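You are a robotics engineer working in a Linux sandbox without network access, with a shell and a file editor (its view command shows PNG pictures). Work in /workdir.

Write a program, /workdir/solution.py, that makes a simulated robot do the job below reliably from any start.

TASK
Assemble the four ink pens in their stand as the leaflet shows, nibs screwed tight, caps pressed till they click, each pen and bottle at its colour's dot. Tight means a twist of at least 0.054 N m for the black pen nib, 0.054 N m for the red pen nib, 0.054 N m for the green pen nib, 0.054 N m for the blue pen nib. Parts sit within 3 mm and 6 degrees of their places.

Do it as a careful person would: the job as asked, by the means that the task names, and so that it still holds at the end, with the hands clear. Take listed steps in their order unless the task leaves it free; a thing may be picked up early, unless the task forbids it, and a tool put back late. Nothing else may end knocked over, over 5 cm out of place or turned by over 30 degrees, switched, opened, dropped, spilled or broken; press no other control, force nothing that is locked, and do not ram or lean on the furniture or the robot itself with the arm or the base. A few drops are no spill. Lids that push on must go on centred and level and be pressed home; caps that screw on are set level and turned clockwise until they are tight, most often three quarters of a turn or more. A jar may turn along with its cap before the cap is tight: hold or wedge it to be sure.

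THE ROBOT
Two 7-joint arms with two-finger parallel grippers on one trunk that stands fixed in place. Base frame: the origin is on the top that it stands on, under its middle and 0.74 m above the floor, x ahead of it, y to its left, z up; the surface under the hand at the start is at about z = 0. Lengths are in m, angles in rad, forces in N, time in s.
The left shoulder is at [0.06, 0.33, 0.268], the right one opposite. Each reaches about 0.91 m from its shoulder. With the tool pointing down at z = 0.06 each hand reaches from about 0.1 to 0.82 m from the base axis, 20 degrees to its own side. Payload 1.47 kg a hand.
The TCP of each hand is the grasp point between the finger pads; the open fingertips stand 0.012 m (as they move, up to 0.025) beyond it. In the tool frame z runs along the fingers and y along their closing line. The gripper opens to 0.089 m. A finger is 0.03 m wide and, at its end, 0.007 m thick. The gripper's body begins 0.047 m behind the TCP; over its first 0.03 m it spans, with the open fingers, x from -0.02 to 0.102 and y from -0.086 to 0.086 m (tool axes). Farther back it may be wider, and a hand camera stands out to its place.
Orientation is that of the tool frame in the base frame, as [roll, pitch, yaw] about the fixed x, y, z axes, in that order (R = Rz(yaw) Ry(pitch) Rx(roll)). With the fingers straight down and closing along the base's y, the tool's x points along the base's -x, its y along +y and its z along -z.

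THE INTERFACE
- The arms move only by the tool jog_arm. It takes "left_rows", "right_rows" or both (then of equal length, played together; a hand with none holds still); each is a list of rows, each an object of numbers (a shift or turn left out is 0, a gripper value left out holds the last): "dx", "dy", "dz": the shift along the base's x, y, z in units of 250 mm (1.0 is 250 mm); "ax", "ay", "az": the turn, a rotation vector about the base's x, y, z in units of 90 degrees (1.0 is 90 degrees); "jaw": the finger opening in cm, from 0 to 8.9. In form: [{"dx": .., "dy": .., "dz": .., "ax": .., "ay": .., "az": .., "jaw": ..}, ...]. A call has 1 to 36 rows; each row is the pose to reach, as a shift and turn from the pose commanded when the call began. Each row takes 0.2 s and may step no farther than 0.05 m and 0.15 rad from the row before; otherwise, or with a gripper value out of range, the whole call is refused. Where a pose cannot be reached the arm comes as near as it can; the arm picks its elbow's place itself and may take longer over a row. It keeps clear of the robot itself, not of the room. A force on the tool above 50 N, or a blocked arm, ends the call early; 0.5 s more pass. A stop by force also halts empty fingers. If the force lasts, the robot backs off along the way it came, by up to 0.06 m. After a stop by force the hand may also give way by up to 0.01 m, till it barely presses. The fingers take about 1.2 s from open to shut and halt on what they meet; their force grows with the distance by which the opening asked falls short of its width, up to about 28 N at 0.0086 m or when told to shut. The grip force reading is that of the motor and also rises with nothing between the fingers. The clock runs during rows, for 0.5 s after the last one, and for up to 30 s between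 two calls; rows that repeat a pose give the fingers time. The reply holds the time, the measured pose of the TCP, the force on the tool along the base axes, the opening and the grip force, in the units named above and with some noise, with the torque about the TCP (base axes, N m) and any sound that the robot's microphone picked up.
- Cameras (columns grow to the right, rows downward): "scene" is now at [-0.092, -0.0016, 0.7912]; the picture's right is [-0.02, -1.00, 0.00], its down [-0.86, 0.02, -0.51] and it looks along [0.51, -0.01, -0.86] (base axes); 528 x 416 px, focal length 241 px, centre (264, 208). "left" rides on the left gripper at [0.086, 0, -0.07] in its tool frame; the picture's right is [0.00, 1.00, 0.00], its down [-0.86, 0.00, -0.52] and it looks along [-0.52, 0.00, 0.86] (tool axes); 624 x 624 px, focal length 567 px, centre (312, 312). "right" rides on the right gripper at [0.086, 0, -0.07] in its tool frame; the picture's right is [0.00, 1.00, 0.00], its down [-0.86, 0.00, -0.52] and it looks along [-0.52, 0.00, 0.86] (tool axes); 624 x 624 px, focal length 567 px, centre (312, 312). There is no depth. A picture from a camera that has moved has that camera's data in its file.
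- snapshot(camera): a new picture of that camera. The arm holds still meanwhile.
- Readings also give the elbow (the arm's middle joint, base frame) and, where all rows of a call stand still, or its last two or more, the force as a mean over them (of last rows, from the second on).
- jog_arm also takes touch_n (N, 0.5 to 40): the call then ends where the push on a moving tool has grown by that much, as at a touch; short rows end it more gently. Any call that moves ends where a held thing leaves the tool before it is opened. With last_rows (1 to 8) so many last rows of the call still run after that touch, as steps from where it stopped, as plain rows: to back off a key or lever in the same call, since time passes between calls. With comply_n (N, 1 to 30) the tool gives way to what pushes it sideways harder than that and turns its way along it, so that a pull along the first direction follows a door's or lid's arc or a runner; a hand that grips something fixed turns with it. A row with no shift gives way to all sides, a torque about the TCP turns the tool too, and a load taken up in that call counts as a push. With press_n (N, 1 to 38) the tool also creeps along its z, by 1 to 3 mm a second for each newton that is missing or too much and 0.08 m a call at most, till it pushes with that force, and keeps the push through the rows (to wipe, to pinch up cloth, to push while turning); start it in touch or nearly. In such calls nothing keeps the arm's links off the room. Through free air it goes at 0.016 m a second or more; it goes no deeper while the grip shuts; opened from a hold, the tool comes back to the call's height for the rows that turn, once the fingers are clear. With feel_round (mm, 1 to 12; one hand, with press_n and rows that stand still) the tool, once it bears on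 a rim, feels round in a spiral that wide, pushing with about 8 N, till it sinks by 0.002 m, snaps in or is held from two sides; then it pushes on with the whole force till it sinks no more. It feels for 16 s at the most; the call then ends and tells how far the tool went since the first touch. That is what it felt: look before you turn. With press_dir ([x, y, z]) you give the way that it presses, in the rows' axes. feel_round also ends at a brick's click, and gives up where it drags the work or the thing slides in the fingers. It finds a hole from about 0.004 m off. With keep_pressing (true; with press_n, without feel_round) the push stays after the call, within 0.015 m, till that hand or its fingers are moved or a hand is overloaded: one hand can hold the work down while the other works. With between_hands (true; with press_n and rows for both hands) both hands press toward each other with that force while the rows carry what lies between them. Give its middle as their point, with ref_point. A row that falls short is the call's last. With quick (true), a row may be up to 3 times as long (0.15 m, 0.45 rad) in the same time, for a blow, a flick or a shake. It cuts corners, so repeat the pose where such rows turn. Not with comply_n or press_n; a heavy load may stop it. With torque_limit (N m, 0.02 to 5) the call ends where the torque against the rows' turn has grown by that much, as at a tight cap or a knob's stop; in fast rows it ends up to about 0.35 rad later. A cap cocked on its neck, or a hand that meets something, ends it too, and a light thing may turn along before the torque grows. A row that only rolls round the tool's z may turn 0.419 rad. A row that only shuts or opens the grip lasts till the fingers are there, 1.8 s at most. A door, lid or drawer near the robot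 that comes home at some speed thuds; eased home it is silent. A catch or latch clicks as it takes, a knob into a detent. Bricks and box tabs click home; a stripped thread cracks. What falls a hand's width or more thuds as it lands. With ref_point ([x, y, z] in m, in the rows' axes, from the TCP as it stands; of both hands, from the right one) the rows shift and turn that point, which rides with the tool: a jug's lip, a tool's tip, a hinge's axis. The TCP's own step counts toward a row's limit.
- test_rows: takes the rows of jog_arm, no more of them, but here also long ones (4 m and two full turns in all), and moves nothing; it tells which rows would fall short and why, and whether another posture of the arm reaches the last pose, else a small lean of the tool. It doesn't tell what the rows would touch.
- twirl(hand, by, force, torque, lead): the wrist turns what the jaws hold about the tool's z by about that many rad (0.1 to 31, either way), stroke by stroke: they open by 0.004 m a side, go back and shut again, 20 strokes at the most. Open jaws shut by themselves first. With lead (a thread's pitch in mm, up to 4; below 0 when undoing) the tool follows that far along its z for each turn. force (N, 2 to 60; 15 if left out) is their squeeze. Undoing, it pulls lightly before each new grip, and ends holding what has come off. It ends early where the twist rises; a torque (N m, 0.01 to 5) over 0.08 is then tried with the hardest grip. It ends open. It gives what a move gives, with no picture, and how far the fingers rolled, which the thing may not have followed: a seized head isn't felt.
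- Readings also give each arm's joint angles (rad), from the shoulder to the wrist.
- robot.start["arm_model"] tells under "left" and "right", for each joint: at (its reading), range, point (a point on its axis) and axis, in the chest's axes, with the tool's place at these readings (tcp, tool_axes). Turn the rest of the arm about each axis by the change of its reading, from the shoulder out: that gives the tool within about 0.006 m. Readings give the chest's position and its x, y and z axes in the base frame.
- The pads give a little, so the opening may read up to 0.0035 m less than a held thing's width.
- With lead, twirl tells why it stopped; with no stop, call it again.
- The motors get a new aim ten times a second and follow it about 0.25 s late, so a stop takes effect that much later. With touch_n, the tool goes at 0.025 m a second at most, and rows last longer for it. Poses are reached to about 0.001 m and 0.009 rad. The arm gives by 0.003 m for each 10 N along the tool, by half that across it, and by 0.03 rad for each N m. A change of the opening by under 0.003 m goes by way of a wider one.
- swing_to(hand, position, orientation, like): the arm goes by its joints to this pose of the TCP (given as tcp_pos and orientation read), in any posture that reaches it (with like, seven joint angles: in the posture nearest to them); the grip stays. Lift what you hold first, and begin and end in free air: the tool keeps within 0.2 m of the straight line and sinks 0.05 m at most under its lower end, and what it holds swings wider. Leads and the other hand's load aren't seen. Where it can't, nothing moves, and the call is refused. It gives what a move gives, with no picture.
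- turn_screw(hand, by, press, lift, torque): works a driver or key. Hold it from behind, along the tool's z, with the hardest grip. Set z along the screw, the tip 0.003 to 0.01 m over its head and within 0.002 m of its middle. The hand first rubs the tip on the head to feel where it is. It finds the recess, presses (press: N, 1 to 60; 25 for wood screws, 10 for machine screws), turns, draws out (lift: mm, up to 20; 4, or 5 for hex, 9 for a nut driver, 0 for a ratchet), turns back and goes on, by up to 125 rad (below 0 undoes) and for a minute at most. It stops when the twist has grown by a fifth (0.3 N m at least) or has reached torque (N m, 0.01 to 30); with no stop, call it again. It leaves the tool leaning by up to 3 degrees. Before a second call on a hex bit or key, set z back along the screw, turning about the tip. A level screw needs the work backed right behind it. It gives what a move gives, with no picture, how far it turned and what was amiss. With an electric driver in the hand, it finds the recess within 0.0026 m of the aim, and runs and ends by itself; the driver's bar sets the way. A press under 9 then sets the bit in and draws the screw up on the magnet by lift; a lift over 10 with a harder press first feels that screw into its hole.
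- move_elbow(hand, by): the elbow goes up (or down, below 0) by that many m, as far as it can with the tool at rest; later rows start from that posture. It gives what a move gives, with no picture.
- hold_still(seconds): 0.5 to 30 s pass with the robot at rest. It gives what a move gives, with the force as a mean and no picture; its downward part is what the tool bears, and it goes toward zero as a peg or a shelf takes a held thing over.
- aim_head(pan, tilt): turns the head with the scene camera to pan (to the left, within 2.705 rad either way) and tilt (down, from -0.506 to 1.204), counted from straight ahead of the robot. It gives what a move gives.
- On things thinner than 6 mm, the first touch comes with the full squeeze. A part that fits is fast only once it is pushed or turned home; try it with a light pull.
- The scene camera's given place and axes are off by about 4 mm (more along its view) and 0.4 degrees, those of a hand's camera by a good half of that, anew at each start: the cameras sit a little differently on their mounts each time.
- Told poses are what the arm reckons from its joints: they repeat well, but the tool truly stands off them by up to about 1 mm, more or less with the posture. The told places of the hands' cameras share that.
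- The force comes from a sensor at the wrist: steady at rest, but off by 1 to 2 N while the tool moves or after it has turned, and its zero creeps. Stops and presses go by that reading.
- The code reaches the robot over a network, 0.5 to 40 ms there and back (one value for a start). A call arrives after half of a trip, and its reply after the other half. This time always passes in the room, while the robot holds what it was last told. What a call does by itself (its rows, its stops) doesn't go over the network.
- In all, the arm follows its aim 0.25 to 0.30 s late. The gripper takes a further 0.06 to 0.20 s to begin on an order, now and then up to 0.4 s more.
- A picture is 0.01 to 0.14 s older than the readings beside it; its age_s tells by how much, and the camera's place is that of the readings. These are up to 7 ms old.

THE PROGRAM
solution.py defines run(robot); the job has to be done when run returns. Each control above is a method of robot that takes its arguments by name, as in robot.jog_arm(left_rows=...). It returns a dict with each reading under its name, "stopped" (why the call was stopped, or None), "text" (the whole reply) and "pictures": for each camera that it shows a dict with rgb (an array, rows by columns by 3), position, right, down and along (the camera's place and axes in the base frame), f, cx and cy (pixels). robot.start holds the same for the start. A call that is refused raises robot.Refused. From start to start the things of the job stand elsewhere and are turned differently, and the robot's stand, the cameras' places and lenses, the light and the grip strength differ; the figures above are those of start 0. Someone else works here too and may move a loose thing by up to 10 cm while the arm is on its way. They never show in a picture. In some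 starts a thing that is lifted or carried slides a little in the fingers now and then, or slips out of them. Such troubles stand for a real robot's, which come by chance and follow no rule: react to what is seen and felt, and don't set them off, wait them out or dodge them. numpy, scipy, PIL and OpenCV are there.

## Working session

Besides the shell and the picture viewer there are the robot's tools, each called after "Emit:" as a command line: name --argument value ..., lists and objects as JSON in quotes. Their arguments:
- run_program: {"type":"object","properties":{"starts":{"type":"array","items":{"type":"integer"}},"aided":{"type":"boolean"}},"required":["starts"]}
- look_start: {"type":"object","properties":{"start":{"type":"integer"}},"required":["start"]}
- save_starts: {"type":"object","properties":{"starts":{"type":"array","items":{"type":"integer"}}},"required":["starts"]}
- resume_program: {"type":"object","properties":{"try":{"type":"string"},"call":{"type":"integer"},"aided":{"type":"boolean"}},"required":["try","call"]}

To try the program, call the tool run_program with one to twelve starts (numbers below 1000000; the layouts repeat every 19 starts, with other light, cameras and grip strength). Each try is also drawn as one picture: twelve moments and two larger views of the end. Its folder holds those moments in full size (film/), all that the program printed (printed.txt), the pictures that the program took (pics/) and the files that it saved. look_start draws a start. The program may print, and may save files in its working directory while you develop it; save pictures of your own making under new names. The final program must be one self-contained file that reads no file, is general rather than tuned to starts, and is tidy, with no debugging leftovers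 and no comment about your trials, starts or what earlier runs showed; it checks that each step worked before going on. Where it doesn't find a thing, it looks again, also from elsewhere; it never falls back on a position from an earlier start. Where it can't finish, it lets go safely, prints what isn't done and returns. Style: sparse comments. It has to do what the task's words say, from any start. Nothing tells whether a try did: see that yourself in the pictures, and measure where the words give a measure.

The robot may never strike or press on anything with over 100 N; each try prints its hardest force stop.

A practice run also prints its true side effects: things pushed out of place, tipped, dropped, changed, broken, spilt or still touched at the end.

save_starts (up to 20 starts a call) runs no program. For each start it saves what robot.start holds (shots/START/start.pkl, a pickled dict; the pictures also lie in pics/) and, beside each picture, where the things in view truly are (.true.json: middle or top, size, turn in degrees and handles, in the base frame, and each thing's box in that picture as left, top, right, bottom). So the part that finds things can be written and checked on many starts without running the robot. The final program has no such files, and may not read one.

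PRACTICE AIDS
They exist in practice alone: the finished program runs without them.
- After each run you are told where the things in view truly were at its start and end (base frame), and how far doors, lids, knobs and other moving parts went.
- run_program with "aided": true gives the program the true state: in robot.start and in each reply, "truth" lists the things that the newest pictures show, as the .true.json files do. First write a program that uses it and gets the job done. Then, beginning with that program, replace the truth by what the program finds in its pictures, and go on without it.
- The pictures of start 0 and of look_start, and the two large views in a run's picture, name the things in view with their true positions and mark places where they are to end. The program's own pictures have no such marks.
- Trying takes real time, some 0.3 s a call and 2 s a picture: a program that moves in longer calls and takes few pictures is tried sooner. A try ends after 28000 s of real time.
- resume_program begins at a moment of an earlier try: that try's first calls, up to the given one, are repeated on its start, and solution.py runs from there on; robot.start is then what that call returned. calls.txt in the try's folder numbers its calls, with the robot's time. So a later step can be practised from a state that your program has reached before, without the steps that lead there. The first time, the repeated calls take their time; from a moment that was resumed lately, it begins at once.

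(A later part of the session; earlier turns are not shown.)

```bash
cd /workdir/dev/src && cat 55_scene.py 60_hands.py
```

```text
# ---------------------------------------------------------------- the scene

WORK_AREA = np.array([0.4, 0.6])
ALL_PARTS = (list(itertools.product(("barrel", "cartridge", "nib", "cap"), INKS))
             + [("bottle", filling) for filling in FILLINGS])
RESTING_TILTS = {"barrel": [90], "cartridge": [90], "nib": [90, 108], "cap": [90], "bottle": [90]}


class Scene:
    """Where things were last seen."""

    def __init__(self, stand):
        self.fixtures = {"stand": stand}
        self.places = {}
        self.parts = {}
        self.seated = set()

    @property
    def stand(self):
        return self.fixtures["stand"]

    def place_leaflet(self, pictures):
        leaflet = find_leaflet(pictures)
        if leaflet:
            self.fixtures["leaflet"] = leaflet

    def blocks(self):
        return [(self.fixtures[name], outline) for name, outline in OUTLINES.items() if name in self.fixtures]

    def floor(self, points):
        """The height of the surface under each point."""
        points = np.atleast_2d(points)
        heights = np.zeros(len(points))
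        for pose, outline in self.blocks():
            local = pose.inverse()(points)
            heights[((local > outline.min(0) - 3 * MM) & (local < outline.max(0) + 3 * MM))[:, :2].all(1)] = pose.p[2]
        return heights

    def on_table(self, points, margin=0.0):
        return (np.abs(self.stand.inverse()(points)[:, :2]) < WORK_AREA + margin).all(1)

    def sunk(self, part):
        """How deep a standing part is in a hole."""
        depth = self.floor(part.pose.p)[0] - part.pose.p[2]
        return min(depth, 22 * MM) if part.upright and depth > 5 * MM else 0.0

    def others(self, key):
        return [part for part in self.parts.values() if part.key != key]

    def obstacles(self, but=None):
        return np.vstack([pose(SKINS[name]) for name, pose in self.fixtures.items()]
                         + [part.pose(SKINS[part.kind]) for part in self.others(but)])

    def evidence(self, pictures, parts):
        evidence = Evidence(pictures)
        if "leaflet" in self.fixtures:
            evidence.cover(self.fixtures["leaflet"](LEAFLET_PRINT))
        for y in np.r_[PEN_HOLES, WELLS]:
            for spot in STAND_MARKS:
                evidence.cover(self.stand(spot + [0, y, 0]))
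        for pose, outline in self.blocks():
            evidence.cover_shade(pose(outline) * [1, 1, 0])
        for part in parts:
            evidence.account_for(part)
        return evidence

    def likeness(self, part, evidence):
        score, views = evidence.likeness(telltales(*part.key, self.sunk(part)), part.pose.p[None], part.pose.axis[None])
        return float(score[0]), float(views[0])

    def fit(self, part, pictures, slack=2 * MM, free=False):
        """The part fitted to the pictures' edges, and the share of its edges that was found."""
        def place(x, _=None):
            return part.pose.turned(x[3:], part.middle).shifted(x[:3])

        lift, lean = (slack, 0.1) if free else (0.4 * MM, 0.004)
        spin = 0.1 if part.kind == "barrel" or not part.upright else 1e-3
        reach = int(np.clip(2.5 * slack * max(picture.scale(part.middle) for picture in pictures), 5, 24))
        sunk = self.sunk(part)
        x, support = fit_edges(part.shape, pictures, place, [slack, slack, lift, lean, lean, spin], (reach, 4, 3),
                               self.others(part.key), part.pose.p[2] + sunk + MM if sunk else -1)
        return part.placed(place(x)), support

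    def guesses(self, kind, height, blobs):
        """Ways in which a part could make these blobs: rows of its point at this height, its bearing and its tilt."""
        for tilt, floor in itertools.product(np.radians([0] + RESTING_TILTS[kind]), (0, BOARD_TOP, RACK_TOP, STAND_TOP)):
            rest = ((SHAPES[kind].profile - [height, 0]) @ [-np.cos(tilt), np.sin(tilt)]).max()
            spots = np.array([picture.on_plane(centre, floor + rest) for picture, centre in blobs]).reshape(-1, 3)
            spots = spots[(np.abs(self.floor(spots) - floor) < MM) & self.on_table(spots)]
            rows = [(*spot, way, tilt) for spot in spots for way in (np.arange(18) * PI / 9 if tilt else [0])]
            if rows:
                yield np.array(rows), 0.0
        if "rack" in self.fixtures and kind in ("barrel", "cartridge"):
            rack, sunk = self.fixtures["rack"], RACK_TOP - RACK_FLOOR
            yield np.array([(*spot, rack.yaw, 0) for spot in rack(HOLDER_GRID + UP * (height - sunk))]), sunk

    def candidates(self, evidence, colour, kinds):
        """Parts that would explain the blobs of this paint, the likeliest first."""
        def merit(rows):
            axes = directions(rows[:, 3], rows[:, 4])
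            return evidence.likeness(telltales(kind, colour, sunk), rows[:, :3] - height * axes, axes)[0]

        blobs, ranked = list(evidence.blobs(colour)), []
        for kind in sorted(set(kinds)):
            height = telltales(kind, colour)[0][0][[0, -1], 0].mean()
            for rows, sunk in self.guesses(kind, height, blobs):
                spread = np.array([MM, MM, 0, 0, 0] if sunk else [3 * MM, 3 * MM, 0, 0.12, 0])
                merits = merit(rows)
                rows = rows[np.argsort(-merits)[:np.sum(merits > 0.22)]]
                while len(rows):
                    near = np.linalg.norm(rows[:, :2] - rows[0, :2], axis=1) < 0.02
                    row, score = climb(merit, rows[near], spread, 3, 30)
                    ranked.append((score, Part(kind, colour, resting_pose(row[:3], height, *row[3:]))))
                    rows = rows[~near]
        ranked.sort(key=lambda entry: -entry[0])
        return [part for score, part in ranked
                if score > max(0.3, max(s for s, rival in ranked if norm(rival.middle - part.middle) < 0.02) - 0.2)][:30]

    def settle(self, part, pictures):
        """Fits the part as resting on its surface, or as leaning on something if that fits clearly better."""
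        part, support = self.fit(part, pictures)
        if 0.35 < support < 0.8 and not self.sunk(part) and sum(p.shows(part.middle)[0] for p in pictures) > 1:
            leaning, better = self.fit(part, pictures, 4 * MM, free=True)
            if better > support + 0.12:
                return leaning, better - 0.08
        return part, support

    def spot_parts(self, pictures, known=()):
        """The parts that the pictures show besides the known ones."""
        def rating(fit):
            score, views = self.likeness(fit[0], evidence)
            return (score + fit[1] + 0.2 * min(views, 2)) * (score > 0.3 and fit[1] > 0.5 and views > 0.4)

        evidence = self.evidence(pictures, known)
        taken, found = {part.key for part in known}, []
        for colour in ("green", "blue", "red", "black"):
            for _ in range(3):
                kinds = [kind for kind, tint in ALL_PARTS
                         if (kind, tint) not in taken and colour == ("black" if kind == "bottle" else tint)]
                fits = [self.settle(option, pictures) for part in self.candidates(evidence, colour, kinds)
                        for option in lookalikes(part, pictures)]
                count = len(found)
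                while fits and rating(best := max(fits, key=rating)):
                    note("  spotted", best[0], self.likeness(best[0], evidence), best[1])
                    found.append(best[0])
                    taken.add(best[0].key)
                    evidence.account_for(best[0])
                    fits = [fit for fit in fits if fit[0].key not in taken]
                if len(found) == count:
                    break
        return found

    def confirm(self, part, pictures, slack=2 * MM):
        """The part refitted, if the pictures show it where it is thought to be."""
        fitted, support = self.fit(part, pictures, slack)
        score, views = self.likeness(fitted, Evidence(pictures))
        note("  confirm", part, (fitted.middle - part.middle) * 1000, score, views, support)
        return fitted if score > 0.2 and support > 0.4 and score + support > 0.85 else None

    def update(self, pictures):
        self.fixtures.update(find_holders(pictures))
        for key, part in list(self.parts.items()):
            if key not in self.seated and self.likeness(part, Evidence(pictures))[1] > 0.8:
                del self.parts[key]
        self.parts.update((part.key, part) for part in self.spot_parts(pictures, list(self.parts.values())))


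# ---------------------------------------------------------------- moving and looking

CALIBRATION_VIEWS = ((1.0, 0.85, 0.23), (1.2, 0.15, 0.24), (2.7, 0.54, 0.2), (4.1, 0.3, 0.3), (4.2, 0.62, 0.2))
SURVEY_VIEWS = ((1.0, 0.7, 0.34), (1.6, 0.2, 0.45), (2.2, 0.7, 0.34))


class Worker:
    """The two arms at the table. One works at a time while the other waits aside."""

    def __init__(self, robot):
        self.link = Link(robot)
        self.arms = [Arm(self.link, "left"), Arm(self.link, "right")]
        self.scene = None
        self.random = np.random.default_rng(0)
        posts = [(arm.chain.shoulder, 0.07) for arm in self.arms] + [(np.array([-0.1, 0, 0]), 0.05)]
        self.body = np.vstack([circle(radius, z, 24) + at * [1, 1, 0] for at, radius in posts
                               for z in np.arange(0, 0.2, 0.02)])

    def other(self, arm):
        return self.arms[arm is self.arms[0]]

    def nearest_arms(self, point):
        return sorted(self.arms, key=lambda arm: abs(point[1] - arm.chain.shoulder[1]))

    def obstacles(self, but=None):
        return np.vstack([self.body, self.scene.obstacles(but)]) if self.scene else self.body

    def effort(self, arm, tool, obstacles):
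        """How awkward this pose is for the arm; infinite if it is out of reach or too near to something."""
        joints = arm.chain.posture(tool)
        if joints is None or self.scene and not self.scene.on_table(link_balls(arm.chain, joints), 0.04).all():
            return np.inf
        gap = link_clearance(arm.chain, joints, obstacles)
        return strain(arm.chain, joints) + float(ramp(gap, 0.04, 0.01)) if gap > 0.01 else np.inf

    def travel(self, arm, goal, jaw=None):
        obstacles = np.vstack([self.obstacles(), arm_skin(self.other(arm))])
        poses = route(arm, goal, obstacles, jaw or arm.opening)
        if poses is None:
            raise Trouble(f"the {arm.side} arm has no clear way")
        stopped = arm.follow(poses, jaw)["stopped"]
        if stopped or norm(arm.pose.p - goal.p) > 5 * MM:
            raise Trouble(f"the {arm.side} arm did not arrive ({stopped})")
        natural = arm.chain.posture(goal)
        if natural is not None:
            sag = arm.chain.forward(natural)[1][3, 2] - arm.chain.forward(arm.joints)[1][3, 2]
            if sag > 0.025:
                self.link.call("move_elbow", hand=arm.side, by=float(sag))

    def park(self, arm):
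        if not arm.parked:
            aside = max(0.36, 0.47 + arm.sense * self.scene.stand.p[1]) if self.scene else 0.42
            self.travel(arm, tool_pose([0.33, arm.sense * aside, 0.33], arm.sense * 1.9), WIDE_OPEN)
            arm.parked = True

    def go(self, arm, goal, jaw=None):
        self.park(self.other(arm))
        arm.parked = False
        self.travel(arm, goal, jaw)

    def view(self, arm, target, turned, slant, distance):
        """A picture of the target as near to the wished-for view as the arm can take it, in a list of one or none."""
        azimuth, obstacles, boxes = bearing(target - arm.chain.shoulder), self.obstacles(), hand_boxes(WIDE_OPEN)
        for farther, more in itertools.product((0, 0.07), (0, 0.4, -0.4, 0.8, 1.4, 2.2, 3.0)):
            tool = view_pose(target, azimuth + arm.sense * (turned + more), slant, distance + farther)
            if (lowest(tool, boxes) > 0.08 and clearance(tool, boxes, obstacles) > 0.025
                    and self.effort(arm, tool, obstacles) < 1):
                try:
                    self.go(arm, tool, WIDE_OPEN)
                except Trouble as trouble:
                    note("view:", trouble)
                    continue
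                return [arm.look()]
        note("no view", arm.side, target, turned)
        return []

    def views(self, arm, target, wishes, more=0.0):
        return [picture for turned, *rest in wishes for picture in self.view(arm, target, turned + more, *rest)]

    def find_bearings(self):
        """Finds the stand and the leaflet, and calibrates both hand cameras on the stand."""
        for x, y in ((0.31, -0.02), (0.31, 0.15), (0.31, -0.2), (0.42, 0.0), (0.22, 0.0)):
            pictures = self.view(self.arms[y < -0.1], np.array([x, y, 0.03]), 0.95, 0.2, 0.46)
            stand = pictures and find_stand(pictures[0])
            if stand:
                break
        else:
            raise Trouble("the stand is not in sight")
        self.scene = scene = Scene(level(*stand.p[:2], STAND_TOP, stand.yaw))
        self.arms[1].parked = False
        pictures += self.look_behind_stand(self.arms[0])
        scene.place_leaflet(pictures)
        for arm in self.arms:
            self.calibrate(arm)
            own = [picture for picture in pictures if picture.side == arm.side]
            for picture in own:
                picture.correct(arm)
            pictures += self.views(arm, scene.stand([0.02, 0.32 * arm.sense, 0]), SURVEY_VIEWS)
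            if not own:
                pictures += self.look_behind_stand(arm)
        scene.place_leaflet(pictures)
        scene.update(pictures)

    def look_behind_stand(self, arm):
        return [picture for y, turned in ((0.1, 1.0), (-0.1, 0.8))
                for picture in self.view(arm, self.scene.stand([0.12, y * arm.sense, 0]), turned, 0.5, 0.45)]

    def calibrate(self, arm):
        scene, pictures = self.scene, []
        for more in (0.0, 0.5, -0.3):
            pictures += self.views(arm, scene.stand([-0.01, 0, 0]), CALIBRATION_VIEWS, more)
            mount, stand, support = calibrate(pictures, scene.stand)
            note("cal", arm.side, mount.p * 1000, turn_vector(mount.R) * 1000, stand.p * 1000, stand.yaw, support, len(pictures))
            if support > 0.7 and len(pictures) > 3:
                break
        else:
            raise Trouble(f"the {arm.side} camera does not show the stand clearly")
        if not self.other(arm).calibrated:
            scene.fixtures["stand"] = level(*stand.p[:2], STAND_TOP, stand.yaw)
        arm.mount, arm.offset, arm.calibrated = mount, scene.stand.p - stand.p, True
        for picture in pictures:
            picture.correct(arm)
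        arm.white = white_balance(pictures, scene.stand)
        for picture in pictures:
            picture.correct(arm)
        scene.places = read_dots(pictures, scene.stand)

    def survey(self, spot, more=0.0):
        spot = spot * [1, 1, 0] + 0.02 * UP
        pictures = []
        for arm in self.nearest_arms(spot):
            if len(pictures) < 2:
                pictures += self.views(arm, spot, SURVEY_VIEWS, more)
        if pictures:
            self.scene.update(pictures)

    def search(self, key, near):
        """Looks round the table, first near this point, until the part is seen."""
        spots = self.scene.stand([(x, y, 0) for x in (-0.12, 0.12) for y in (-0.46, -0.23, 0, 0.23, 0.46)])
        spots = sorted(spots, key=lambda spot: norm(spot - near))
        for spot, more in [(near, 0.0), (near, 2.8)] + [(spot, self.random.uniform(0, 3)) for spot in spots]:
            self.survey(spot, more)
            if key in self.scene.parts:
                return
        raise Trouble("it is nowhere in sight")
```

```bash
cd /workdir/dev && cat src/70_job.py x_log.py
```

```text
# ---------------------------------------------------------------- the job

@dataclass(frozen=True)
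class Seat:
    """Heights in mm: where a part's foot enters, where it comes to rest, where it ends, and what the fingers must clear."""
    mouth: float
    rest: float
    home: float
    ledge: float


SEATS = {"barrel": Seat(28, 6, 6, 28), "cartridge": Seat(90, 28, 28, 90), "nib": Seat(104, 89.4, 86, 86),
         "cap": Seat(128, 87.5, 86, 86), "bottle": Seat(28, 6, 6, 28)}
NIB_TORQUE = 0.1
NIB_LEAD = 1.1
NIB_THREAD = 6 * PI
ATTEMPTS = 7


class Job(Worker):
    def __init__(self, robot):
        super().__init__(robot)
        self.done = set()
        self.last_seen = {}
        self.boldness = 0.0

    def seat_pose(self, key, height, yaw=0.0):
        stand = self.scene.stand
        return level(*stand([0, self.scene.places[key[1]], 0])[:2], height * MM, stand.yaw + yaw)

    def cheapest(self, arm, options, jaw, obstacles, count=1):
        """The best of some (cost, tool pose) options that the arm can reach from above with room for the hand."""
        boxes, rated = hand_boxes(jaw), []
        options = [(cost + self.boldness * self.random.random(), tool) for cost, tool in options]
        for cost, tool in sorted(options, key=lambda option: option[0]):
            if len(rated) >= count and cost >= rated[count - 1][0]:
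                break
            if lowest(tool, BODY_BOXES) < 4 * MM or (gap := clearance(tool, boxes, obstacles, 0.012)) < 1.5 * MM:
                continue
            cost += 1.5 * ramp(gap, 0.012, 0) ** 2
            if len(rated) >= count and cost >= rated[count - 1][0]:
                continue
            cost += self.effort(arm, tool, obstacles)
            if cost < np.inf and all(clearance(tool.shifted(UP * rise), boxes, obstacles, 0.002) > 1.5 * MM
                                     for rise in (0.015, 0.03, 0.05, 0.07, 0.1)):
                rated = sorted(rated + [(cost, tool)], key=lambda option: option[0])
        return rated[:count]

    def seatings(self, arm, held):
        """The best way to hold this part in its seat, as a list of one (cost, tool pose) or none."""
        seat, options = SEATS[held.kind], []
        for yaw in np.radians(np.arange(0, 360, 60 if held.kind == "barrel" else 15)):
            tool = self.seat_pose(held.key, seat.rest, yaw) @ held.pose.inverse()
            short = (seat.ledge + 2) * MM - lowest(tool, finger_boxes(held.shape.width))
            options.append((0.2 * abs(wrap(yaw_and_lean(tool)[0] - arm.sense * PI / 2)), tool.shifted(UP * max(0, short))))
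        obstacles = self.obstacles(held.key)
        beside = np.linalg.norm((obstacles - self.seat_pose(held.key, 0).p)[:, :2], axis=1) > 0.012
        return self.cheapest(arm, options, held.shape.width + JAW_MARGIN, obstacles[beside])

    def set_downs(self, arm, held):
        """The best way to stand this part on a free spot of the table, as a list of one (cost, tool pose) or none."""
        obstacles, options = self.obstacles(held.key), []
        spots = TABLE_CELLS[::20, ::20].reshape(-1, 3)
        reach = np.linalg.norm((spots - arm.chain.shoulder)[:, :2], axis=1)
        free = cKDTree(obstacles[:, :2]).query(spots[:, :2])[0] > 0.055
        upright = held.pose.inverse()
        lean = yaw_and_lean(upright)[1]
        upright = upright.turned(-unit(lean) * np.clip(norm(lean) - 1.15, 0, 0.18), np.zeros(3))
        rise = max(MM - lowest(upright, finger_boxes(held.shape.width)), -(upright @ held.pose)(SKINS[held.kind])[:, 2].min())
        for spot in spots[free & (reach > 0.26) & (reach < 0.6) & (spots[:, 0] > 0.1) & self.scene.on_table(spots, -0.06)]:
            for yaw in np.arange(16) * PI / 8:
                options.append((3 * norm(spot - self.last_seen[held.key]), level(*spot[:2], rise, yaw) @ upright))
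        return self.cheapest(arm, options, held.shape.width + 2 * JAW_MARGIN, obstacles)

    def needs_standing_up(self, part):
        return not part.upright and part.kind not in ("barrel", "cartridge")

    def plan_pick(self, part):
        """The arm and the grasp with which the part can be both taken and put where it goes."""
        floor = self.scene.floor(part.middle)[0]
        grasps = list(standing_grasps(part) if part.upright else lying_grasps(part, floor))
        endings = self.set_downs if self.needs_standing_up(part) else self.seatings
        plans = []
        for rank, arm in enumerate(self.nearest_arms(0.7 * part.middle + 0.3 * self.seat_pose(part.key, 0).p)):
            for cost, tool in self.cheapest(arm, grasps, part.shape.width + JAW_MARGIN, self.obstacles(part.key), 5):
                if not any(plan[0] < cost + rank + 0.5 for plan in plans):
                    plans += [(cost + rank + more, arm, tool) for more, _ in endings(arm, gripped(part, tool))]
            if any(plan[0] < 1.5 for plan in plans):
                break
        if not plans:
            raise Trouble("there is no room to grasp it")
        note(" plans", [(round(c, 2), a.side, round(yaw_and_lean(t)[0], 2), round(norm(yaw_and_lean(t)[1]), 2)) for c, a, t in plans])
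        return min(plans, key=lambda plan: plan[0])[1:]

    def lower(self, arm, goal, force):
        """Moves gently to the goal; tells whether something was touched on the way."""
        return bool(arm.move(goal, 5 * MM, touch_n=force)["stopped"])

    def pick(self, part):
        arm, grasp = self.plan_pick(part)
        jaw = part.shape.width + JAW_MARGIN
        rise = UP * max(SAFE_HEIGHT - lowest(grasp, hand_boxes(jaw)), 0.04)
        self.go(arm, grasp.shifted(rise), jaw)
        seen = self.scene.confirm(part, [arm.look()], 3 * MM)
        if not seen:
            raise Trouble("it is no longer where it was")
        grasp = seen.pose @ part.pose.inverse() @ grasp
        grasp = grasp.turned(turn_vector(part.pose.R @ seen.pose.R.T) * [1, 1, 0], grasp([0, 0, 0.02]))
        arm.move(grasp.shifted(rise - 4 * MM * UP))
        if self.lower(arm, grasp, 4) and arm.pose.p[2] > grasp.p[2] + 2.5 * MM:
            raise Trouble("the hand met something on its way down")
        arm.set_jaw(0)
        note(" shut", arm.opening, (arm.pose.inverse() @ seen.pose).p * 1000, arm.read("ft_force"))
        if abs(arm.opening - part.shape.width) > 3 * MM:
            raise Trouble("the fingers did not close on it")
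        arm.held = gripped(seen, arm.pose)
        del self.scene.parts[part.key]
        arm.move(arm.aim.shifted(UP * 0.03), 0.01)
        self.check_hold(arm)
        return arm

    def check_hold(self, arm):
        if arm.opening < arm.held.shape.width - 3 * MM:
            raise Trouble("it slipped out of the fingers")

    def refit_held(self, arm, picture):
        """Measures whether the part has slid in the fingers, and tells by how much."""
        def place(x, _=None):
            return arm.pose @ held.pose.turned([0, x[3], 0], np.array([0, 0, 0.015])).shifted(x[:3])

        self.check_hold(arm)
        held = arm.held
        still, firm = fit_edges(held.shape, [picture], place, [0.4 * MM, 0.4 * MM, 0.3 * MM, 0.003], (4, 3))
        slid, loose = fit_edges(held.shape, [picture], place, [2 * MM, 0.4 * MM, 4 * MM, 0.03], (24, 8, 3))
        note(" in hand", still * 1000, firm, slid * 1000, loose)
        x = slid if loose > firm + 0.08 else still
        arm.held = held.placed(arm.pose.inverse() @ place(x))

    def drift(self, picture):
        """How far the stand seems shifted from this posture."""
        stand = self.scene.stand
        x, support = fit_edges(STAND, [picture], lambda x, _: stand.shifted(x), [0.6 * MM, 0.6 * MM, 0.2 * MM], (5, 3),
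                               self.scene.parts.values())
        note(" drift", x * 1000, support)
        return x * [1, 1, 0] * (support > 0.5 and norm(x) < 2 * MM)

    def stand_up(self, arm):
        for _, tool in self.set_downs(arm, arm.held):
            self.go(arm, tool.shifted(UP * (SAFE_HEIGHT - lowest(tool, hand_boxes(arm.opening, arm.held)))))
            self.check_hold(arm)
            if self.lower(arm, tool, 4) and arm.pose.p[2] > tool.p[2] + 8 * MM:
                break
            self.release(arm, 2 * JAW_MARGIN)
            part = self.scene.parts[self.key]
            self.scene.parts[part.key] = part.placed(level(*part.pose.p[:2], 0))
            return
        raise Trouble("there is no free spot to stand it up on")

    def release(self, arm, margin=JAW_MARGIN):
        part, arm.held = arm.held.placed(arm.pose @ arm.held.pose), None
        arm.set_jaw(part.shape.width + margin)
        self.scene.parts[part.key] = part
        self.withdraw(arm, part)

    def withdraw(self, arm, part):
        top = part.pose(SKINS[part.kind])[:, 2].max()
        arm.move(arm.aim.shifted(UP * (top + 0.02 - lowest(arm.aim, finger_boxes(arm.opening)))), 0.015)

    def insert(self, arm):
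        """Lowers the held part into its seat, and keeps hold of it."""
        key, seat = arm.held.key, SEATS[arm.held.kind]
        ways = self.seatings(arm, arm.held)
        if not ways:
            raise Trouble("there is no room to put it in")
        target = ways[0][1] @ arm.held.pose

        def tool_at(height):
            return Pose(target.p * [1, 1, 0] + height * MM * UP, target.R) @ arm.held.pose.inverse()

        def foot():
            return arm.pose(arm.held.pose.p)[2] / MM

        self.go(arm, tool_at(seat.mouth + 16))
        picture = arm.look()
        self.refit_held(arm, picture)
        target = target.shifted(self.drift(picture))
        deepest = max(seat.rest - 1.5, seat.ledge + 1.5 - lowest(tool_at(0), finger_boxes(arm.opening)) / MM)
        arm.move(tool_at(seat.mouth + 8))
        self.lower(arm, tool_at(deepest), 4)
        note(" lowered", foot(), deepest, arm.read("ft_force"))
        self.check_hold(arm)
        if foot() > deepest + 3.5:
            reply = arm.follow([arm.aim] * 3, press_n=8, feel_round=4, press_dir=[0, 0, -1])
            note(" felt", foot(), reply["text"][-300:])
            self.check_hold(arm)
        if foot() > deepest + 3.5:
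            raise Trouble("it does not go in")

    def grip_seated(self, key, jaw):
        """Puts the open fingers of an upright hand round a part that is in its seat."""
        part = self.scene.parts[key]
        held = gripped(part, next(standing_grasps(part))[1])
        for arm in sorted(self.arms, key=lambda arm: arm.parked):
            for _, tool in self.seatings(arm, held):
                self.go(arm, tool.shifted(UP * 0.05), jaw)
                self.lower(arm, tool, 4)
                return arm
        raise Trouble("there is no room to get at it")

    def screw(self, arm, key):
        rolled = 0.0
        for _ in range(3):
            reply = self.link.call("twirl", hand=arm.side, by=24, lead=NIB_LEAD, torque=NIB_TORQUE)
            arm.held = None
            arm.forget_aim()
            rolled += float(reply.get("fingers rolled", 0))
            note(" twirl", rolled, reply["stopped"])
            if reply["stopped"]:
                break
        arm.set_jaw(SHAPES["nib"].width + JAW_MARGIN)
        self.withdraw(arm, self.scene.parts[key])
        if "twist" not in (reply["stopped"] or "") or rolled < NIB_THREAD - 2:
            raise Trouble("it did not screw tight")

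    def press(self, arm, clicks):
        for force in (11, 15, 19):
            if self.link.clicks == clicks:
                arm.follow([arm.aim] * 3, press_n=force, press_dir=[0, 0, -1])
                note(" press", force, self.link.clicks - clicks, arm.pose(arm.held.pose.p)[2] * 1000)
        self.release(arm)
        if self.link.clicks == clicks:
            raise Trouble("it did not click")

    def install(self, key):
        scene, (kind, _) = self.scene, key
        self.key = key
        if key not in scene.parts:
            self.search(key, self.last_seen.get(key, scene.stand([0, 0.3 if kind in ("barrel", "cartridge") else -0.3, 0])))
        self.last_seen[key] = scene.parts[key].middle
        if self.needs_standing_up(scene.parts[key]):
            self.stand_up(self.pick(scene.parts[key]))
            self.last_seen[key] = scene.parts[key].middle
        arm = self.pick(scene.parts[key])
        clicks = self.link.clicks
        self.insert(arm)
        home = Part(*key, self.seat_pose(key, SEATS[kind].home))
        scene.parts[key] = home
        if kind == "nib":
            self.screw(arm, key)
        elif kind == "cap":
            self.press(arm, clicks)
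        else:
            self.release(arm)
        scene.parts[key] = home
        if not scene.confirm(home, [arm.look()], MM):
            note("NOT CONFIRMED")
        scene.seated.add(key)
        self.done.add(key)

    def recover(self, key):
        """Lets go of whatever is held, lifts the hands clear and forgets where the part was."""
        for arm in self.arms:
            if not arm.parked:
                arm.held = None
                arm.set_jaw(min(max(arm.opening, SHAPES[key[0]].width) + JAW_MARGIN, WIDE_OPEN))
                arm.move(arm.aim.shifted(UP * max(0.0, 0.15 - lowest(arm.aim, hand_boxes(arm.opening)))), 0.015)
        self.scene.parts.pop(key, None)

    def step(self, kind):
        """Installs all parts of one kind; one that gives trouble is tried again after the others."""
        waiting = sorted((key for key in ALL_PARTS if key[0] == kind), key=lambda key: -self.scene.places[key[1]])
        for key in waiting:
            for attempt in range(ATTEMPTS):
                self.boldness = 0.4 * max(0, attempt - 1)
                try:
                    note("INSTALL", key, attempt)
                    self.install(key)
                    break
                except Trouble as trouble:
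                    print(f"{key[1]} {kind}: {trouble}")
                    note("TROUBLE", key, trouble)
                    self.recover(key)
        return self.done.issuperset(waiting)

    def work(self):
        try:
            self.find_bearings()
            all(self.step(kind) for kind in SEATS)
            for arm in self.arms:
                self.park(arm)
        except Trouble as trouble:
            print(trouble)
        missing = [f"{colour} {kind}" for kind, colour in ALL_PARTS if (kind, colour) not in self.done]
        print("Not done: " + ", ".join(missing) if missing else "All pens are assembled and both bottles are in place.")


def run(robot):
    Job(robot).work()


import pickle, time, traceback
np.set_printoptions(precision=2,suppress=True,linewidth=250)
_LOG=open('log.txt','w'); _S=dict(n=0,t=0,truth={},pics=[],job=None,hist=[])
def _fmt(a):
    if isinstance(a,Part): return f"{a.colour}-{a.kind}@{np.round(a.middle*1000,1)} t{np.degrees(np.arccos(np.clip(a.pose.axis[2],-1,1))):.0f}"
    if isinstance(a,(float,np.floating)): return f"{a:.3f}"
    if isinstance(a,tuple): return '('+' '.join(map(_fmt,a))+')'
    return str(a).replace('\n',' | ')
def note(*a): print(f"{_S['n']:4d} {_S['t']:6.1f}",*map(_fmt,a),file=_LOG,flush=True)
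_call=Link.call
def _logged(self,control,**k):
    r=_call(self,control,**k); _S['n']+=1; _S['t']=self.readings.get('t',0); job=_S['job']
    extra=[l for l in r.get('text','').split('\n') if l.startswith('heard')]
    if extra or (r.get('stopped') and 'as much as was asked' not in r['stopped']): note('  !',control,extra,r.get('stopped'))
    if control=='move_elbow': note('  elbow',k,self.readings[k['hand']+'_joint angles'])
    for t in r.get('truth',[]) if control=='snapshot' else []:
        o=_S['truth'].get(t['name'])
        if o and ('holder' in t['name'] or 'leaflet' in t['name']) and norm(np.subtract(o['centre'],t['centre']))>0.002: note('  MOVED',t['name'],o['centre'],t['centre'],o['yaw'],t['yaw'])
        _S['truth'][t['name']]=t
    _S['hist'].append((_S['n'],control,{a:b for a,b in k.items() if 'rows' not in a},{a:b for a,b in r.items() if a not in('pictures','truth')}))
    if control=='snapshot' and k['camera']!='scene':
        arm=job.arms[k['camera']=='right']; d=dict(r['pictures'][arm.side]); d['rgb']=cv2.imencode('.png',np.asarray(d['rgb'],np.uint8))[1]
        sc=job.scene; P=lambda q:(q.p,q.R)
        _S['pics'].append(dict(n=_S['n'],side=arm.side,data=d,p=arm.told.p,R=arm.told.R,opening=arm.opening,truth=r.get('truth'),held=arm.held and (arm.held.key,P(arm.held.pose)),
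            scene=sc and dict(fix={n:P(q) for n,q in sc.fixtures.items()},parts={n:P(q.pose) for n,q in sc.parts.items()},seated=set(sc.seated),places=sc.places)))
        if arm.held and r.get('truth'):
            for t in r['truth']:
                w=t['name'].split()
                if w[-1]==arm.held.kind and w[0]==arm.held.colour.replace('white','pen'):
                    note('  true in hand',(arm.pose.inverse()(t['centre'])-arm.held.middle)*1000,'tilt',t['tilt'])
    return r
Link.call=_logged
def run(robot):
    job=_S['job']=Job(robot); t0=time.time()
    try: job.work()
    except Exception: note(traceback.format_exc()); raise
    finally:
        note('END done',len(job.done),'real',time.time()-t0,'cpu',time.process_time())
        pickle.dump(dict(pics=_S['pics'],truth=_S['truth'],hist=_S['hist'],start={k:v for k,v in robot.start.items() if k!='pictures'},**{a.side:dict(mp=a.mount.p,mR=a.mount.R,offset=a.offset,white=a.white) for a in job.arms}),open('data.pkl','wb'))
```

```bash
cd /workdir/dev && cat lib.py v4.py; cat ../runs/011_start1/log.txt | cut -c1-200 | head -150
```

```text
import glob,pickle,json,types,sys,time
def note(*a): pass
for _f in sorted(glob.glob('/workdir/dev/src/[0-9]*.py')): exec(compile(open(_f).read(),_f,'exec'))
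np.set_printoptions(precision=2,suppress=True,linewidth=200)
def save(n,im): cv2.imwrite(f'/workdir/pics/{n}.png',np.ascontiguousarray(np.clip(im,0,255).astype(np.uint8)[:,:,::-1]))
def overlay(pic,items,size=400,pad=20,gamma=0.7,centre=None):
    px=[pic.project(p(s.edges(pic,p)[0])) for s,p in items]
    a=np.vstack(px if centre is None else px[:centre]);c=(a.min(0)+a.max(0))/2;h=min(np.ptp(a,axis=0).max()/2+pad,330);k=size/2/h
    M=np.array([[-k,0,size/2+k*c[0]],[0,-k,size/2+k*c[1]]])
    im=cv2.warpAffine((255*(pic.image/255)**gamma*(0.75+0.25*pic.clear[...,None])).astype(np.uint8),M,(size,size),flags=cv2.INTER_CUBIC)
    for q in np.vstack(px):
        u=M@[*q,1]
        if abs(u).max()<5000: cv2.circle(im,tuple(np.round(u*16).astype(int)),10,(255,255,0),-1,cv2.LINE_AA,4)
    return im
def label(im,t):
    im=np.ascontiguousarray(np.clip(im,0,255).astype(np.uint8))
    for i,l in enumerate(t.split('\n')): cv2.putText(im,l,(2,12+13*i),0,0.42,(0,255,255),1)
    return im
def mosaic(n,ims,cols):
    H=max(i.shape[0] for i in ims);W=max(i.shape[1] for i in ims)
    ims=[np.pad(i,((0,H-i.shape[0]),(0,W-i.shape[1]),(0,0))) for i in ims]
    while len(ims)%cols: ims.append(ims[0]*0)
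    save(n,np.vstack([np.hstack(ims[i:i+cols]) for i in range(0,len(ims),cols)]))
def load(run):
    D=pickle.load(open(run+'/data.pkl','rb'));P=[]
    for e in D['pics']:
        if e['side']=='scene': p=Picture(e['data'])
        else:
            c=D[e['side']]
            p=Picture(e['data'],types.SimpleNamespace(side=e['side'],mount=Pose(c['mp'],c['mR']),offset=c['offset'],white=c['white'],calibrated=True,opening=e['opening'],told=Pose(e['p'],e['R']),held=None))
        p.tag,p.side,p.truth=e['tag'],e['side'],e.get('truth');P.append(p)
    return P,D['truth'],Pose(*D['stand'])
RUNS=sorted(glob.glob('/workdir/runs/00[78]_*'),key=lambda r:int(r.split('start')[1]))
def keyof(name):
    w=name.split()
    if w[-1]=='bottle': return ('bottle','sepia' if w[0]=='sepia' else 'white')
    return (w[-1],w[0]) if w[-1] in SHAPES else None
def true_parts(T):
    out={}
    for n,t in (T.items() if isinstance(T,dict) else [(t['name'],t) for t in T]):
        k=keyof(n)
        if k and t['tilt']<5: out[k]=Part(*k,level(*t['centre'][:2],t['foot_top_z'][0],np.radians(t['yaw']+90)))
    return out
PAL={'red':(255,0,0),'green':(0,220,0),'blue':(0,0,255),'black':(0,0,0),'wood':(230,190,60),'sepia':(200,0,200),'white':(255,255,255)}
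def paints(p):
    o=np.full(p.image.shape,128.,np.float32)
    for k,c in PAL.items(): m=p.paint(k)[...,None]; o=o*(1-m)+m*np.array(c,np.float32)
    return o*p.clear[...,None]+(1-p.clear[...,None])*np.array([60,90,90],np.float32)
def small(im,n=330): return cv2.resize(np.ascontiguousarray(im[::-1,::-1]),(n,n),interpolation=cv2.INTER_AREA)
def full_truth(r,T):
    for f in glob.glob('/workdir/shots/%d/pics/*.true.json'%(int(r.split('start')[1])%19)):
        j=json.load(open(f))
        for t in (j if isinstance(j,list) else j['things']): T.setdefault(t['name'],t)
    return T
def compare(found,T,quiet=False):
    TK={keyof(n):t for n,t in T.items() if keyof(n)};o=[]
    for k,(sc,su,p) in found.items():
        t=TK.get(k);e=norm(p.middle-t['centre'])*1000 if t else -1
        tl=np.degrees(np.arccos(np.clip(p.pose.axis[2],-1,1)))
        bad=t is None or e>4 or abs(tl-t['tilt'])>8
        if bad or not quiet: o.append(f"{'**' if bad else ''}{k[1][:3]}-{k[0][:3]} {sc:.2f}/{su:.2f} e{e:.0f}"+(f" t{tl:.0f}/{t and t['tilt']}" if tl>5 or (t and t['tilt']>5) else ''))
    return '; '.join(o)
def load2(run):
    run=glob.glob(f'/workdir/runs/{run}')[0] if not run.startswith('/') else run
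    D=pickle.load(open(run+'/data.pkl','rb'));E={e['n']:e for e in D['pics']}
    def get(n):
        e=E[n];c=D[e['side']];d=dict(e['data']);d['rgb']=cv2.imdecode(d['rgb'],1)
        p=Picture(d,types.SimpleNamespace(side=e['side'],mount=Pose(c['mp'],c['mR']),offset=c['offset'],white=c['white'],calibrated=True,opening=e['opening'],told=Pose(e['p'],e['R']),held=None))
        p.n=n;p.truth=e['truth'];p.T=p.tool.shifted(c['offset']);p.held=e['held'] and Part(*e['held'][0],Pose(*e['held'][1]))
        if e['scene']:
            s=e['scene'];S=p.scene=Scene(None);S.fixtures={k:Pose(*v) for k,v in s['fix'].items()};S.parts={k:Part(*k,Pose(*v)) for k,v in s['parts'].items()};S.seated=s['seated'];S.places=s['places']
        return p
    return D,E,get
from lib import *
D,E,get=load2('011_start1');ims=[]
for n in (57,97,110,136,149,163,178,192):
    p=get(n);h=p.held
    ims.append(label(overlay(p,[(h.shape,p.T@h.pose),(STAND,p.scene.stand)],460,40,0.55,1),str(n)))
mosaic('v4',ims,4)
   2    5.0   elbow {'hand': 'right', 'by': 0.026003354909216347} [0.016, -0.689, -0.232, 2.327, -0.147, 1.494, -1.395]
  19   24.9 cal left [-1.99 -1.07  1.58] [-1.48 -1.1   0.07] [307.04 -79.63  28.68] 0.003 0.971 5
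  23   33.7   elbow {'hand': 'left', 'by': 0.025953231687020906} [0.499, -0.677, -0.23, 2.231, 0.199, 1.564, -1.55]
  37   53.1 cal right [-0.61 -0.17  0.21] [ 0.15  1.38 -0.56] [305.6  -80.65  27.39] 0.001 0.992 5
  41   61.4   elbow {'hand': 'right', 'by': 0.03545002606998915} [-0.103, -0.689, -0.218, 2.243, 0.202, 1.573, -1.562]
  48   69.5   spotted green-cap@[ 352.5 -421.1   36. ] t0 (0.928 3.120) 0.968
  48   69.5   spotted green-barrel@[329.  299.   48.1] t0 (0.884 2.572) 0.839
  48   69.5   spotted green-cartridge@[447.6 185.2  44. ] t0 (0.799 4.583) 0.906
  48   69.5   spotted green-nib@[ 283.4 -376.2   33. ] t0 (0.813 2.835) 0.851
  48   69.5   spotted blue-barrel@[375.9 276.6  48.2] t0 (0.897 2.555) 0.936
  48   69.5   spotted blue-cap@[ 421.6 -461.    24. ] t0 (0.945 2.601) 0.883
  48   69.5   spotted blue-nib@[ 181.5 -324.1   21.1] t0 (0.772 2.489) 0.926
  48   69.5   spotted blue-cartridge@[400.4 207.4  44.1] t0 (0.622 4.427) 0.943
  48   69.5   spotted red-cap@[ 262.5 -489.2   24. ] t0 (0.948 2.724) 0.981
  48   69.5   spotted red-barrel@[470.  232.1  48.3] t0 (0.890 3.924) 0.901
  48   69.5   spotted red-nib@[ 341.6 -349.    33.1] t0 (0.785 3.768) 0.879
  48   69.5   spotted red-cartridge@[306.5 252.2  44. ] t0 (0.570 2.288) 0.901
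  48   69.5   spotted black-barrel@[422.9 254.4  48.3] t0 (0.940 3.108) 0.912
  48   69.5   spotted white-bottle@[391.1  68.9  31.9] t0 (0.959 3.486) 0.880
  48   69.5   spotted black-cap@[ 185.4 -457.2   24. ] t0 (0.822 2.801) 0.969
  48   69.5   spotted black-cartridge@[353.4 229.7  44.1] t0 (0.691 3.104) 0.961
  48   69.5   spotted black-nib@[ 380.6 -325.1   21.1] t0 (0.775 2.827) 0.863
  48   69.5   spotted sepia-bottle@[ 391.9 -218.2   32.4] t0 (0.812 2.792) 0.810
  48   69.5 INSTALL (barrel black) 0
  48   69.5  plans [(np.float64(0.1), 'left', 2.67, 0.0)]
  51   84.7   confirm black-barrel@[422.9 254.4  48.3] t0 [-0.17 -0.16  0.  ] 0.860 0.934 0.905
  54   88.9  shut 0.017 [-0.26  0.3  80.51] [ 0.  -0.1  0.6]
  57   94.5   true in hand [-0.13  0.19 -0.29] tilt 0
  57   94.5  in hand [-0.41 -0.08 -0.13 -0.64] 0.663 [-0.69  0.06 -0.51 -1.73] 0.911
  57   94.5  drift [ 0.13 -0.11  0.1 ] 0.883
  59   97.7  lowered 6.730 4.500 [-0.3  0.9  0.1]
  62  100.2   confirm black-barrel@[306.8  -1.6  48. ] t0 [ 0.31 -0.11  0.1 ] 0.805 0.918 0.944
  62  100.2 INSTALL (barrel red) 0
  62  100.2  plans [(np.float64(0.1), 'left', 2.69, 0.0)]
  64  104.1   confirm red-barrel@[470.  232.1  48.3] t0 [-0.31 -0.17  0.01] 0.862 0.937 0.915
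  67  108.4  shut 0.017 [-0.79 -0.03 80.31] [ 0.  -0.3 -0.3]
  70  113.9   true in hand [ 0.27  0.18 -0.29] tilt 0
  70  113.9  in hand [-0.42  0.03 -0.2  -0.96] 0.920 [-0.39  0.06 -0.28 -2.84] 0.920
  70  113.9  drift [-0.21 -0.27 -0.05] 0.932
  72  116.3  lowered 23.811 4.500 [ 0.2 -0.3 -0.4]
  73  134.5  felt 4.813 .0279, -0.3178, 0.5519] | left joints allow a turn about the tool's z of: [2.618, -4.189] | the left tool went since the first touch: [-0.0013, -0.0003, -0.0002] | chest positi
  76  137.4   confirm red-barrel@[307.  -53.6  48. ] t0 [-0.37  0.37  0.17] 0.837 0.952 0.932
  76  137.4 INSTALL (barrel green) 0
  76  137.4  plans [(np.float64(0.1), 'left', 1.66, 0.0)]
  78  141.3   confirm green-barrel@[329.  299.   48.1] t0 [-0.69  0.33  0.08] 0.845 0.933 0.881
  81  145.6  shut 0.017 [-0.39  0.14 80.68] [-0.6  0.5  0.5]
  84  151.5   true in hand [ 0.71  0.64 -0.27] tilt 1
  84  151.5  in hand [-0.25  0.19 -0.07 -0.3 ] 0.776 [ 0.32 -0.23 -0.87  0.88] 0.727
  84  151.5  drift [-0.27 -0.04  0.05] 0.918
  86  154.7  lowered 6.212 4.500 [ 0.4 -0.3  0.5]
  89  157.4   confirm green-barrel@[ 307.1 -105.6   48. ] t0 [-0.59  0.05  0.07] 0.858 0.909 0.950
  89  157.4 INSTALL (barrel blue) 0
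  89  157.4  plans [(np.float64(0.1), 'left', 2.71, 0.0)]
  91  161.5   confirm blue-barrel@[375.9 276.6  48.2] t0 [-0.68  0.34 -0.03] 0.829 0.936 0.914
  94  165.6  shut 0.017 [ 0.14 -0.15 80.67] [ 0.  -0.4  0.5]
  97  171.5   true in hand [ 0.31 -0.19 -0.75] tilt 1
  97  171.5  in hand [ 0.   -0.05 -0.06  0.46] 0.519 [-0.41  0.06 -1.63 20.39] 0.907
  97  171.5  drift [-0.51 -0.22  0.21] 0.951
  99  174.7  lowered 7.287 4.500 [-0.4  0.3  0.3]
 102  177.4   confirm blue-barrel@[ 307.3 -157.6   48. ] t0 [-0.35 -0.11  0.1 ] 0.859 0.913 0.959
 102  177.4 INSTALL (cartridge black) 0
 102  177.4  plans [(np.float64(0.0), 'left', 2.7, 0.0)]
 104  180.8   confirm black-cartridge@[353.4 229.7  44.1] t0 [-0.02  0.45  0.01] 0.455 0.927 0.922
 107  185.1  shut 0.009 [ 0.56 -0.45 82.95] [0.2 0.3 0. ]
 110  189.6   true in hand [-1.4   0.62  0.08] tilt 1
 110  189.6  in hand [0.13 0.06 0.02 0.55] 0.710 [ 0.29  0.04 -1.84 -3.97] 0.881
 110  189.6  drift [ 0.33 -0.2   0.01] 0.921
 112  193.8  lowered 34.811 34.725 [ 0.4 -0.9  0. ]
 115  196.2   confirm black-cartridge@[306.8  -1.6  66. ] t0 [-0.5  -0.39  0.02] 0.193 0.845 0.947
 115  196.2 NOT CONFIRMED
 115  196.2 INSTALL (cartridge red) 0
 115  196.2  plans [(np.float64(0.02), 'left', 1.65, 0.0)]
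 117  198.8   confirm red-cartridge@[306.5 252.2  44. ] t0 [-0.36 -0.06  0.01] 0.427 0.923 0.913
 120  203.1  shut 0.009 [ 0.09  0.16 83.19] [-0.2  0.1  0.3]
 123  208.2   true in hand [ 0.48  0.37 -0.08] tilt 1
 123  208.2  in hand [-0.07 -0.12 -0.09  0.28] 0.837 [ 0.82 -0.15 -1.05 17.04] 0.892
 123  208.2  drift [ 0.27 -0.27 -0.01] 0.963
 125  212.5  lowered 32.314 32.663 [-0.4  0.2 -0.4]
 128  215.0   confirm red-cartridge@[307.  -53.6  66. ] t0 [-0.45  0.23  0.08] 0.190 0.866 0.946
 128  215.0 NOT CONFIRMED
 128  215.0 INSTALL (cartridge green) 0
 128  215.0  plans [(np.float64(0.0), 'left', 2.7, 0.0)]
 130  217.7   confirm green-cartridge@[447.6 185.2  44. ] t0 [-0.85  0.18  0.04] 0.556 0.937 0.954
 133  222.0  shut 0.009 [-0.37 -0.55 82.93] [-0.1  0.1  0.1]
 136  227.1   true in hand [ 0.13  0.73 -0.21] tilt 0
 136  227.1  in hand [-0.41 -0.25 -0.25 -0.03] 0.836 [ 0.52 -0.38 -1.31 21.43] 0.915
 136  227.1  drift [ 0.18 -0.26 -0.01] 0.979
 138  231.2  lowered 32.338 33.116 [ 0.  -0.2  0. ]
 141  233.7   confirm green-cartridge@[ 307.1 -105.6   66. ] t0 [-0.17 -0.07  0.05] 0.030 0.867 0.876
 141  233.7 NOT CONFIRMED
 141  233.7 INSTALL (cartridge blue) 0
 141  233.7  plans [(np.float64(0.0), 'left', 2.7, 0.0)]
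 143  236.7   confirm blue-cartridge@[400.4 207.4  44.1] t0 [-0.2   0.45 -0.  ] 0.316 0.928 0.828
 146  240.9  shut 0.009 [-0.15 -0.12 82.91] [-0.3 -0.1  0. ]
 149  246.5   true in hand [-0.54  0.72  0.6 ] tilt 1
 149  246.5  in hand [ 0.05 -0.03 -0.01  0.38] 0.672 [ -0.73  -0.3   -0.63 -23.25] 0.848
 149  246.5  drift [-0.03 -0.03  0.01] 1.000
 151  250.6  lowered 33.416 33.860 [-0.1  0.3  0. ]
 154  253.1   confirm blue-cartridge@[ 307.3 -157.6   66. ] t0 [-0.76 -0.23  0.03] -0.012 0.840 0.899
 154  253.1 NOT CONFIRMED
 154  253.1 INSTALL (nib black) 0
 154  253.1  plans [(np.float64(0.93), 'right', 1.48, 0.0)]
 157  263.3   confirm black-nib@[ 380.6 -325.1   21.1] t0 [-0.9   0.2  -0.04] 0.568 0.754 0.953
 160  269.8  shut 0.015 [ 0.39  0.47 31.73] [-0.1 -0.1  0.6]
 163  277.7   true in hand [-2.51 -1.18 -0.72] tilt 0
 163  277.7  in hand [ 0.03  0.4   0.01 -0.  ] 0.433 [-0.12 -0.48 -2.54  9.28] 0.705
 163  277.7  drift [-0.08  0.11  0.01] 0.972
 165  280.4  lowered 91.522 87.900 [-0.3  0.3  0.7]
 166  297.6  felt 89.422  [0.0799, -0.2898, 0.562] | right joints allow a turn about the tool's z of: [3.665, -2.269] | the right tool went since the first touch: [0.0, -0.0005, -0.0018] | chest posit
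 167  368.5   ! twirl [] the twist at the wrist rose to the torque asked for
 167  368.5  twirl 18.151 the twist at the wrist rose to the torque asked for
 170  371.3   confirm black-nib@[306.8  -1.6 107. ] t0 [ 0.18 -0.47 -0.08] 0.618 0.942 0.907
 170  371.3 INSTALL (nib red) 0
 170  371.3  plans [(np.float64(0.33), 'right', 1.96, 0.0)]
 172  374.4   confirm red-nib@[ 341.6 -349.    33.1] t0 [-0.73 -0.36 -0.04] 0.703 0.811 0.930
 175  380.3  shut 0.015 [-0.07 -0.04 31.07] [ 0.4 -0.2  0. ]
 178  387.3   true in hand [-2.36 -1.03  0.14] tilt 0
 178  387.3  in hand [-0.08  0.11 -0.07  0.09] 0.369 [ -0.48  -0.28  -1.16 -10.55] 0.662
 178  387.3  drift [ 0.3  -0.36  0.02] 0.988
 180  390.1  lowered 90.499 87.900 [-0.1  0.3  0.9]
 181  459.6   ! twirl [] the twist at the wrist rose to the torque asked for
 181  459.6  twirl 18.431 the twist at the wrist rose to the torque asked for
 184  462.4   confirm red-nib@[307.  -53.6 107. ] t0 [ 0.05 -0.16  0.  ] 0.660 0.962 0.868
 184  462.4 INSTALL (nib green) 0
 184  462.4  plans [(np.float64(0.66), 'right', -2.68, 0.0)]
 186  465.7   confirm green-nib@[ 283.4 -376.2   33. ] t0 [-0.04  0.15 -0.02] 0.700 0.786 0.825
 189  471.7  shut 0.015 [ 0.28  0.22 31.13] [-0.3 -0.5 -0.5]
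 192  476.3   true in hand [-0.14 -1.56 -0.22] tilt 0
 192  476.3  in hand [-0.16 -0.15 -0.03 -0.4 ] 0.676 [ 0.44 -0.28 -0.99  0.91] 0.692
 192  476.3  drift [ 0.16 -0.1   0.02] 0.928
 194  479.1  lowered 89.106 87.900 [-0.2 -0.1  0.6]
 195  549.4   ! twirl [] the twist at the wrist rose to the torque asked for
 195  549.4  twirl 18.867 the twist at the wrist rose to the torque asked for
 198  552.3   confirm green-nib@[ 307.1 -105.6  107. ] t0 [-0.24 -0.48 -0.05] 0.610 0.954 0.872
 198  552.3 INSTALL (nib blue) 0
 198  552.3  plans [(np.float64(2.12), 'right', -3.11, 0.5)]
 200  555.6   confirm blue-nib@[ 181.5 -324.1   21.1] t0 [-0.72  0.16 -0.02] 0.725 1.000 0.912
 203  562.5  shut 0.015 [ 7.54 -0.19 29.81] [ 0.  -0.4  1.1]
 206  568.5   true in hand [-0.82 -0.56  0.19] tilt 0
 206  568.5  in hand [ 0.17 -0.3   0.13 -0.14] 0.786 [ 0.19 -0.29  0.13 -6.87] 0.786
 206  568.5  drift [-0.28  0.07 -0.  ] 1.000
 208  571.3  lowered 89.069 87.900 [-0.2 -0.3  1.2]
 209  582.4   ! twirl [] the twist at the wrist rose to the torque asked for
 209  582.4  twirl 0.017 the twist at the wrist rose to the torque asked for
 211  585.3 TROUBLE (nib blue) it did not screw tight
 213  586.9 INSTALL (nib blue) 1
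 214  590.3   ! jog_arm [] stopped in row 12 (right hand): the arm was blocked (arm near the robot's body); the commanded pose is now the measured one
 214  590.3 view: the right arm did not arrive (stopped in row 12 (right hand): the arm was blocked (arm near the robot's body); the commanded pose is now the measured one)
 216  591.7 no view right [ 0.18 -0.32  0.02] 1.600
 218  593.9   spotted green-cap@[ 353.4 -421.6   35.9] t0 (0.834 0.792) 0.911
```

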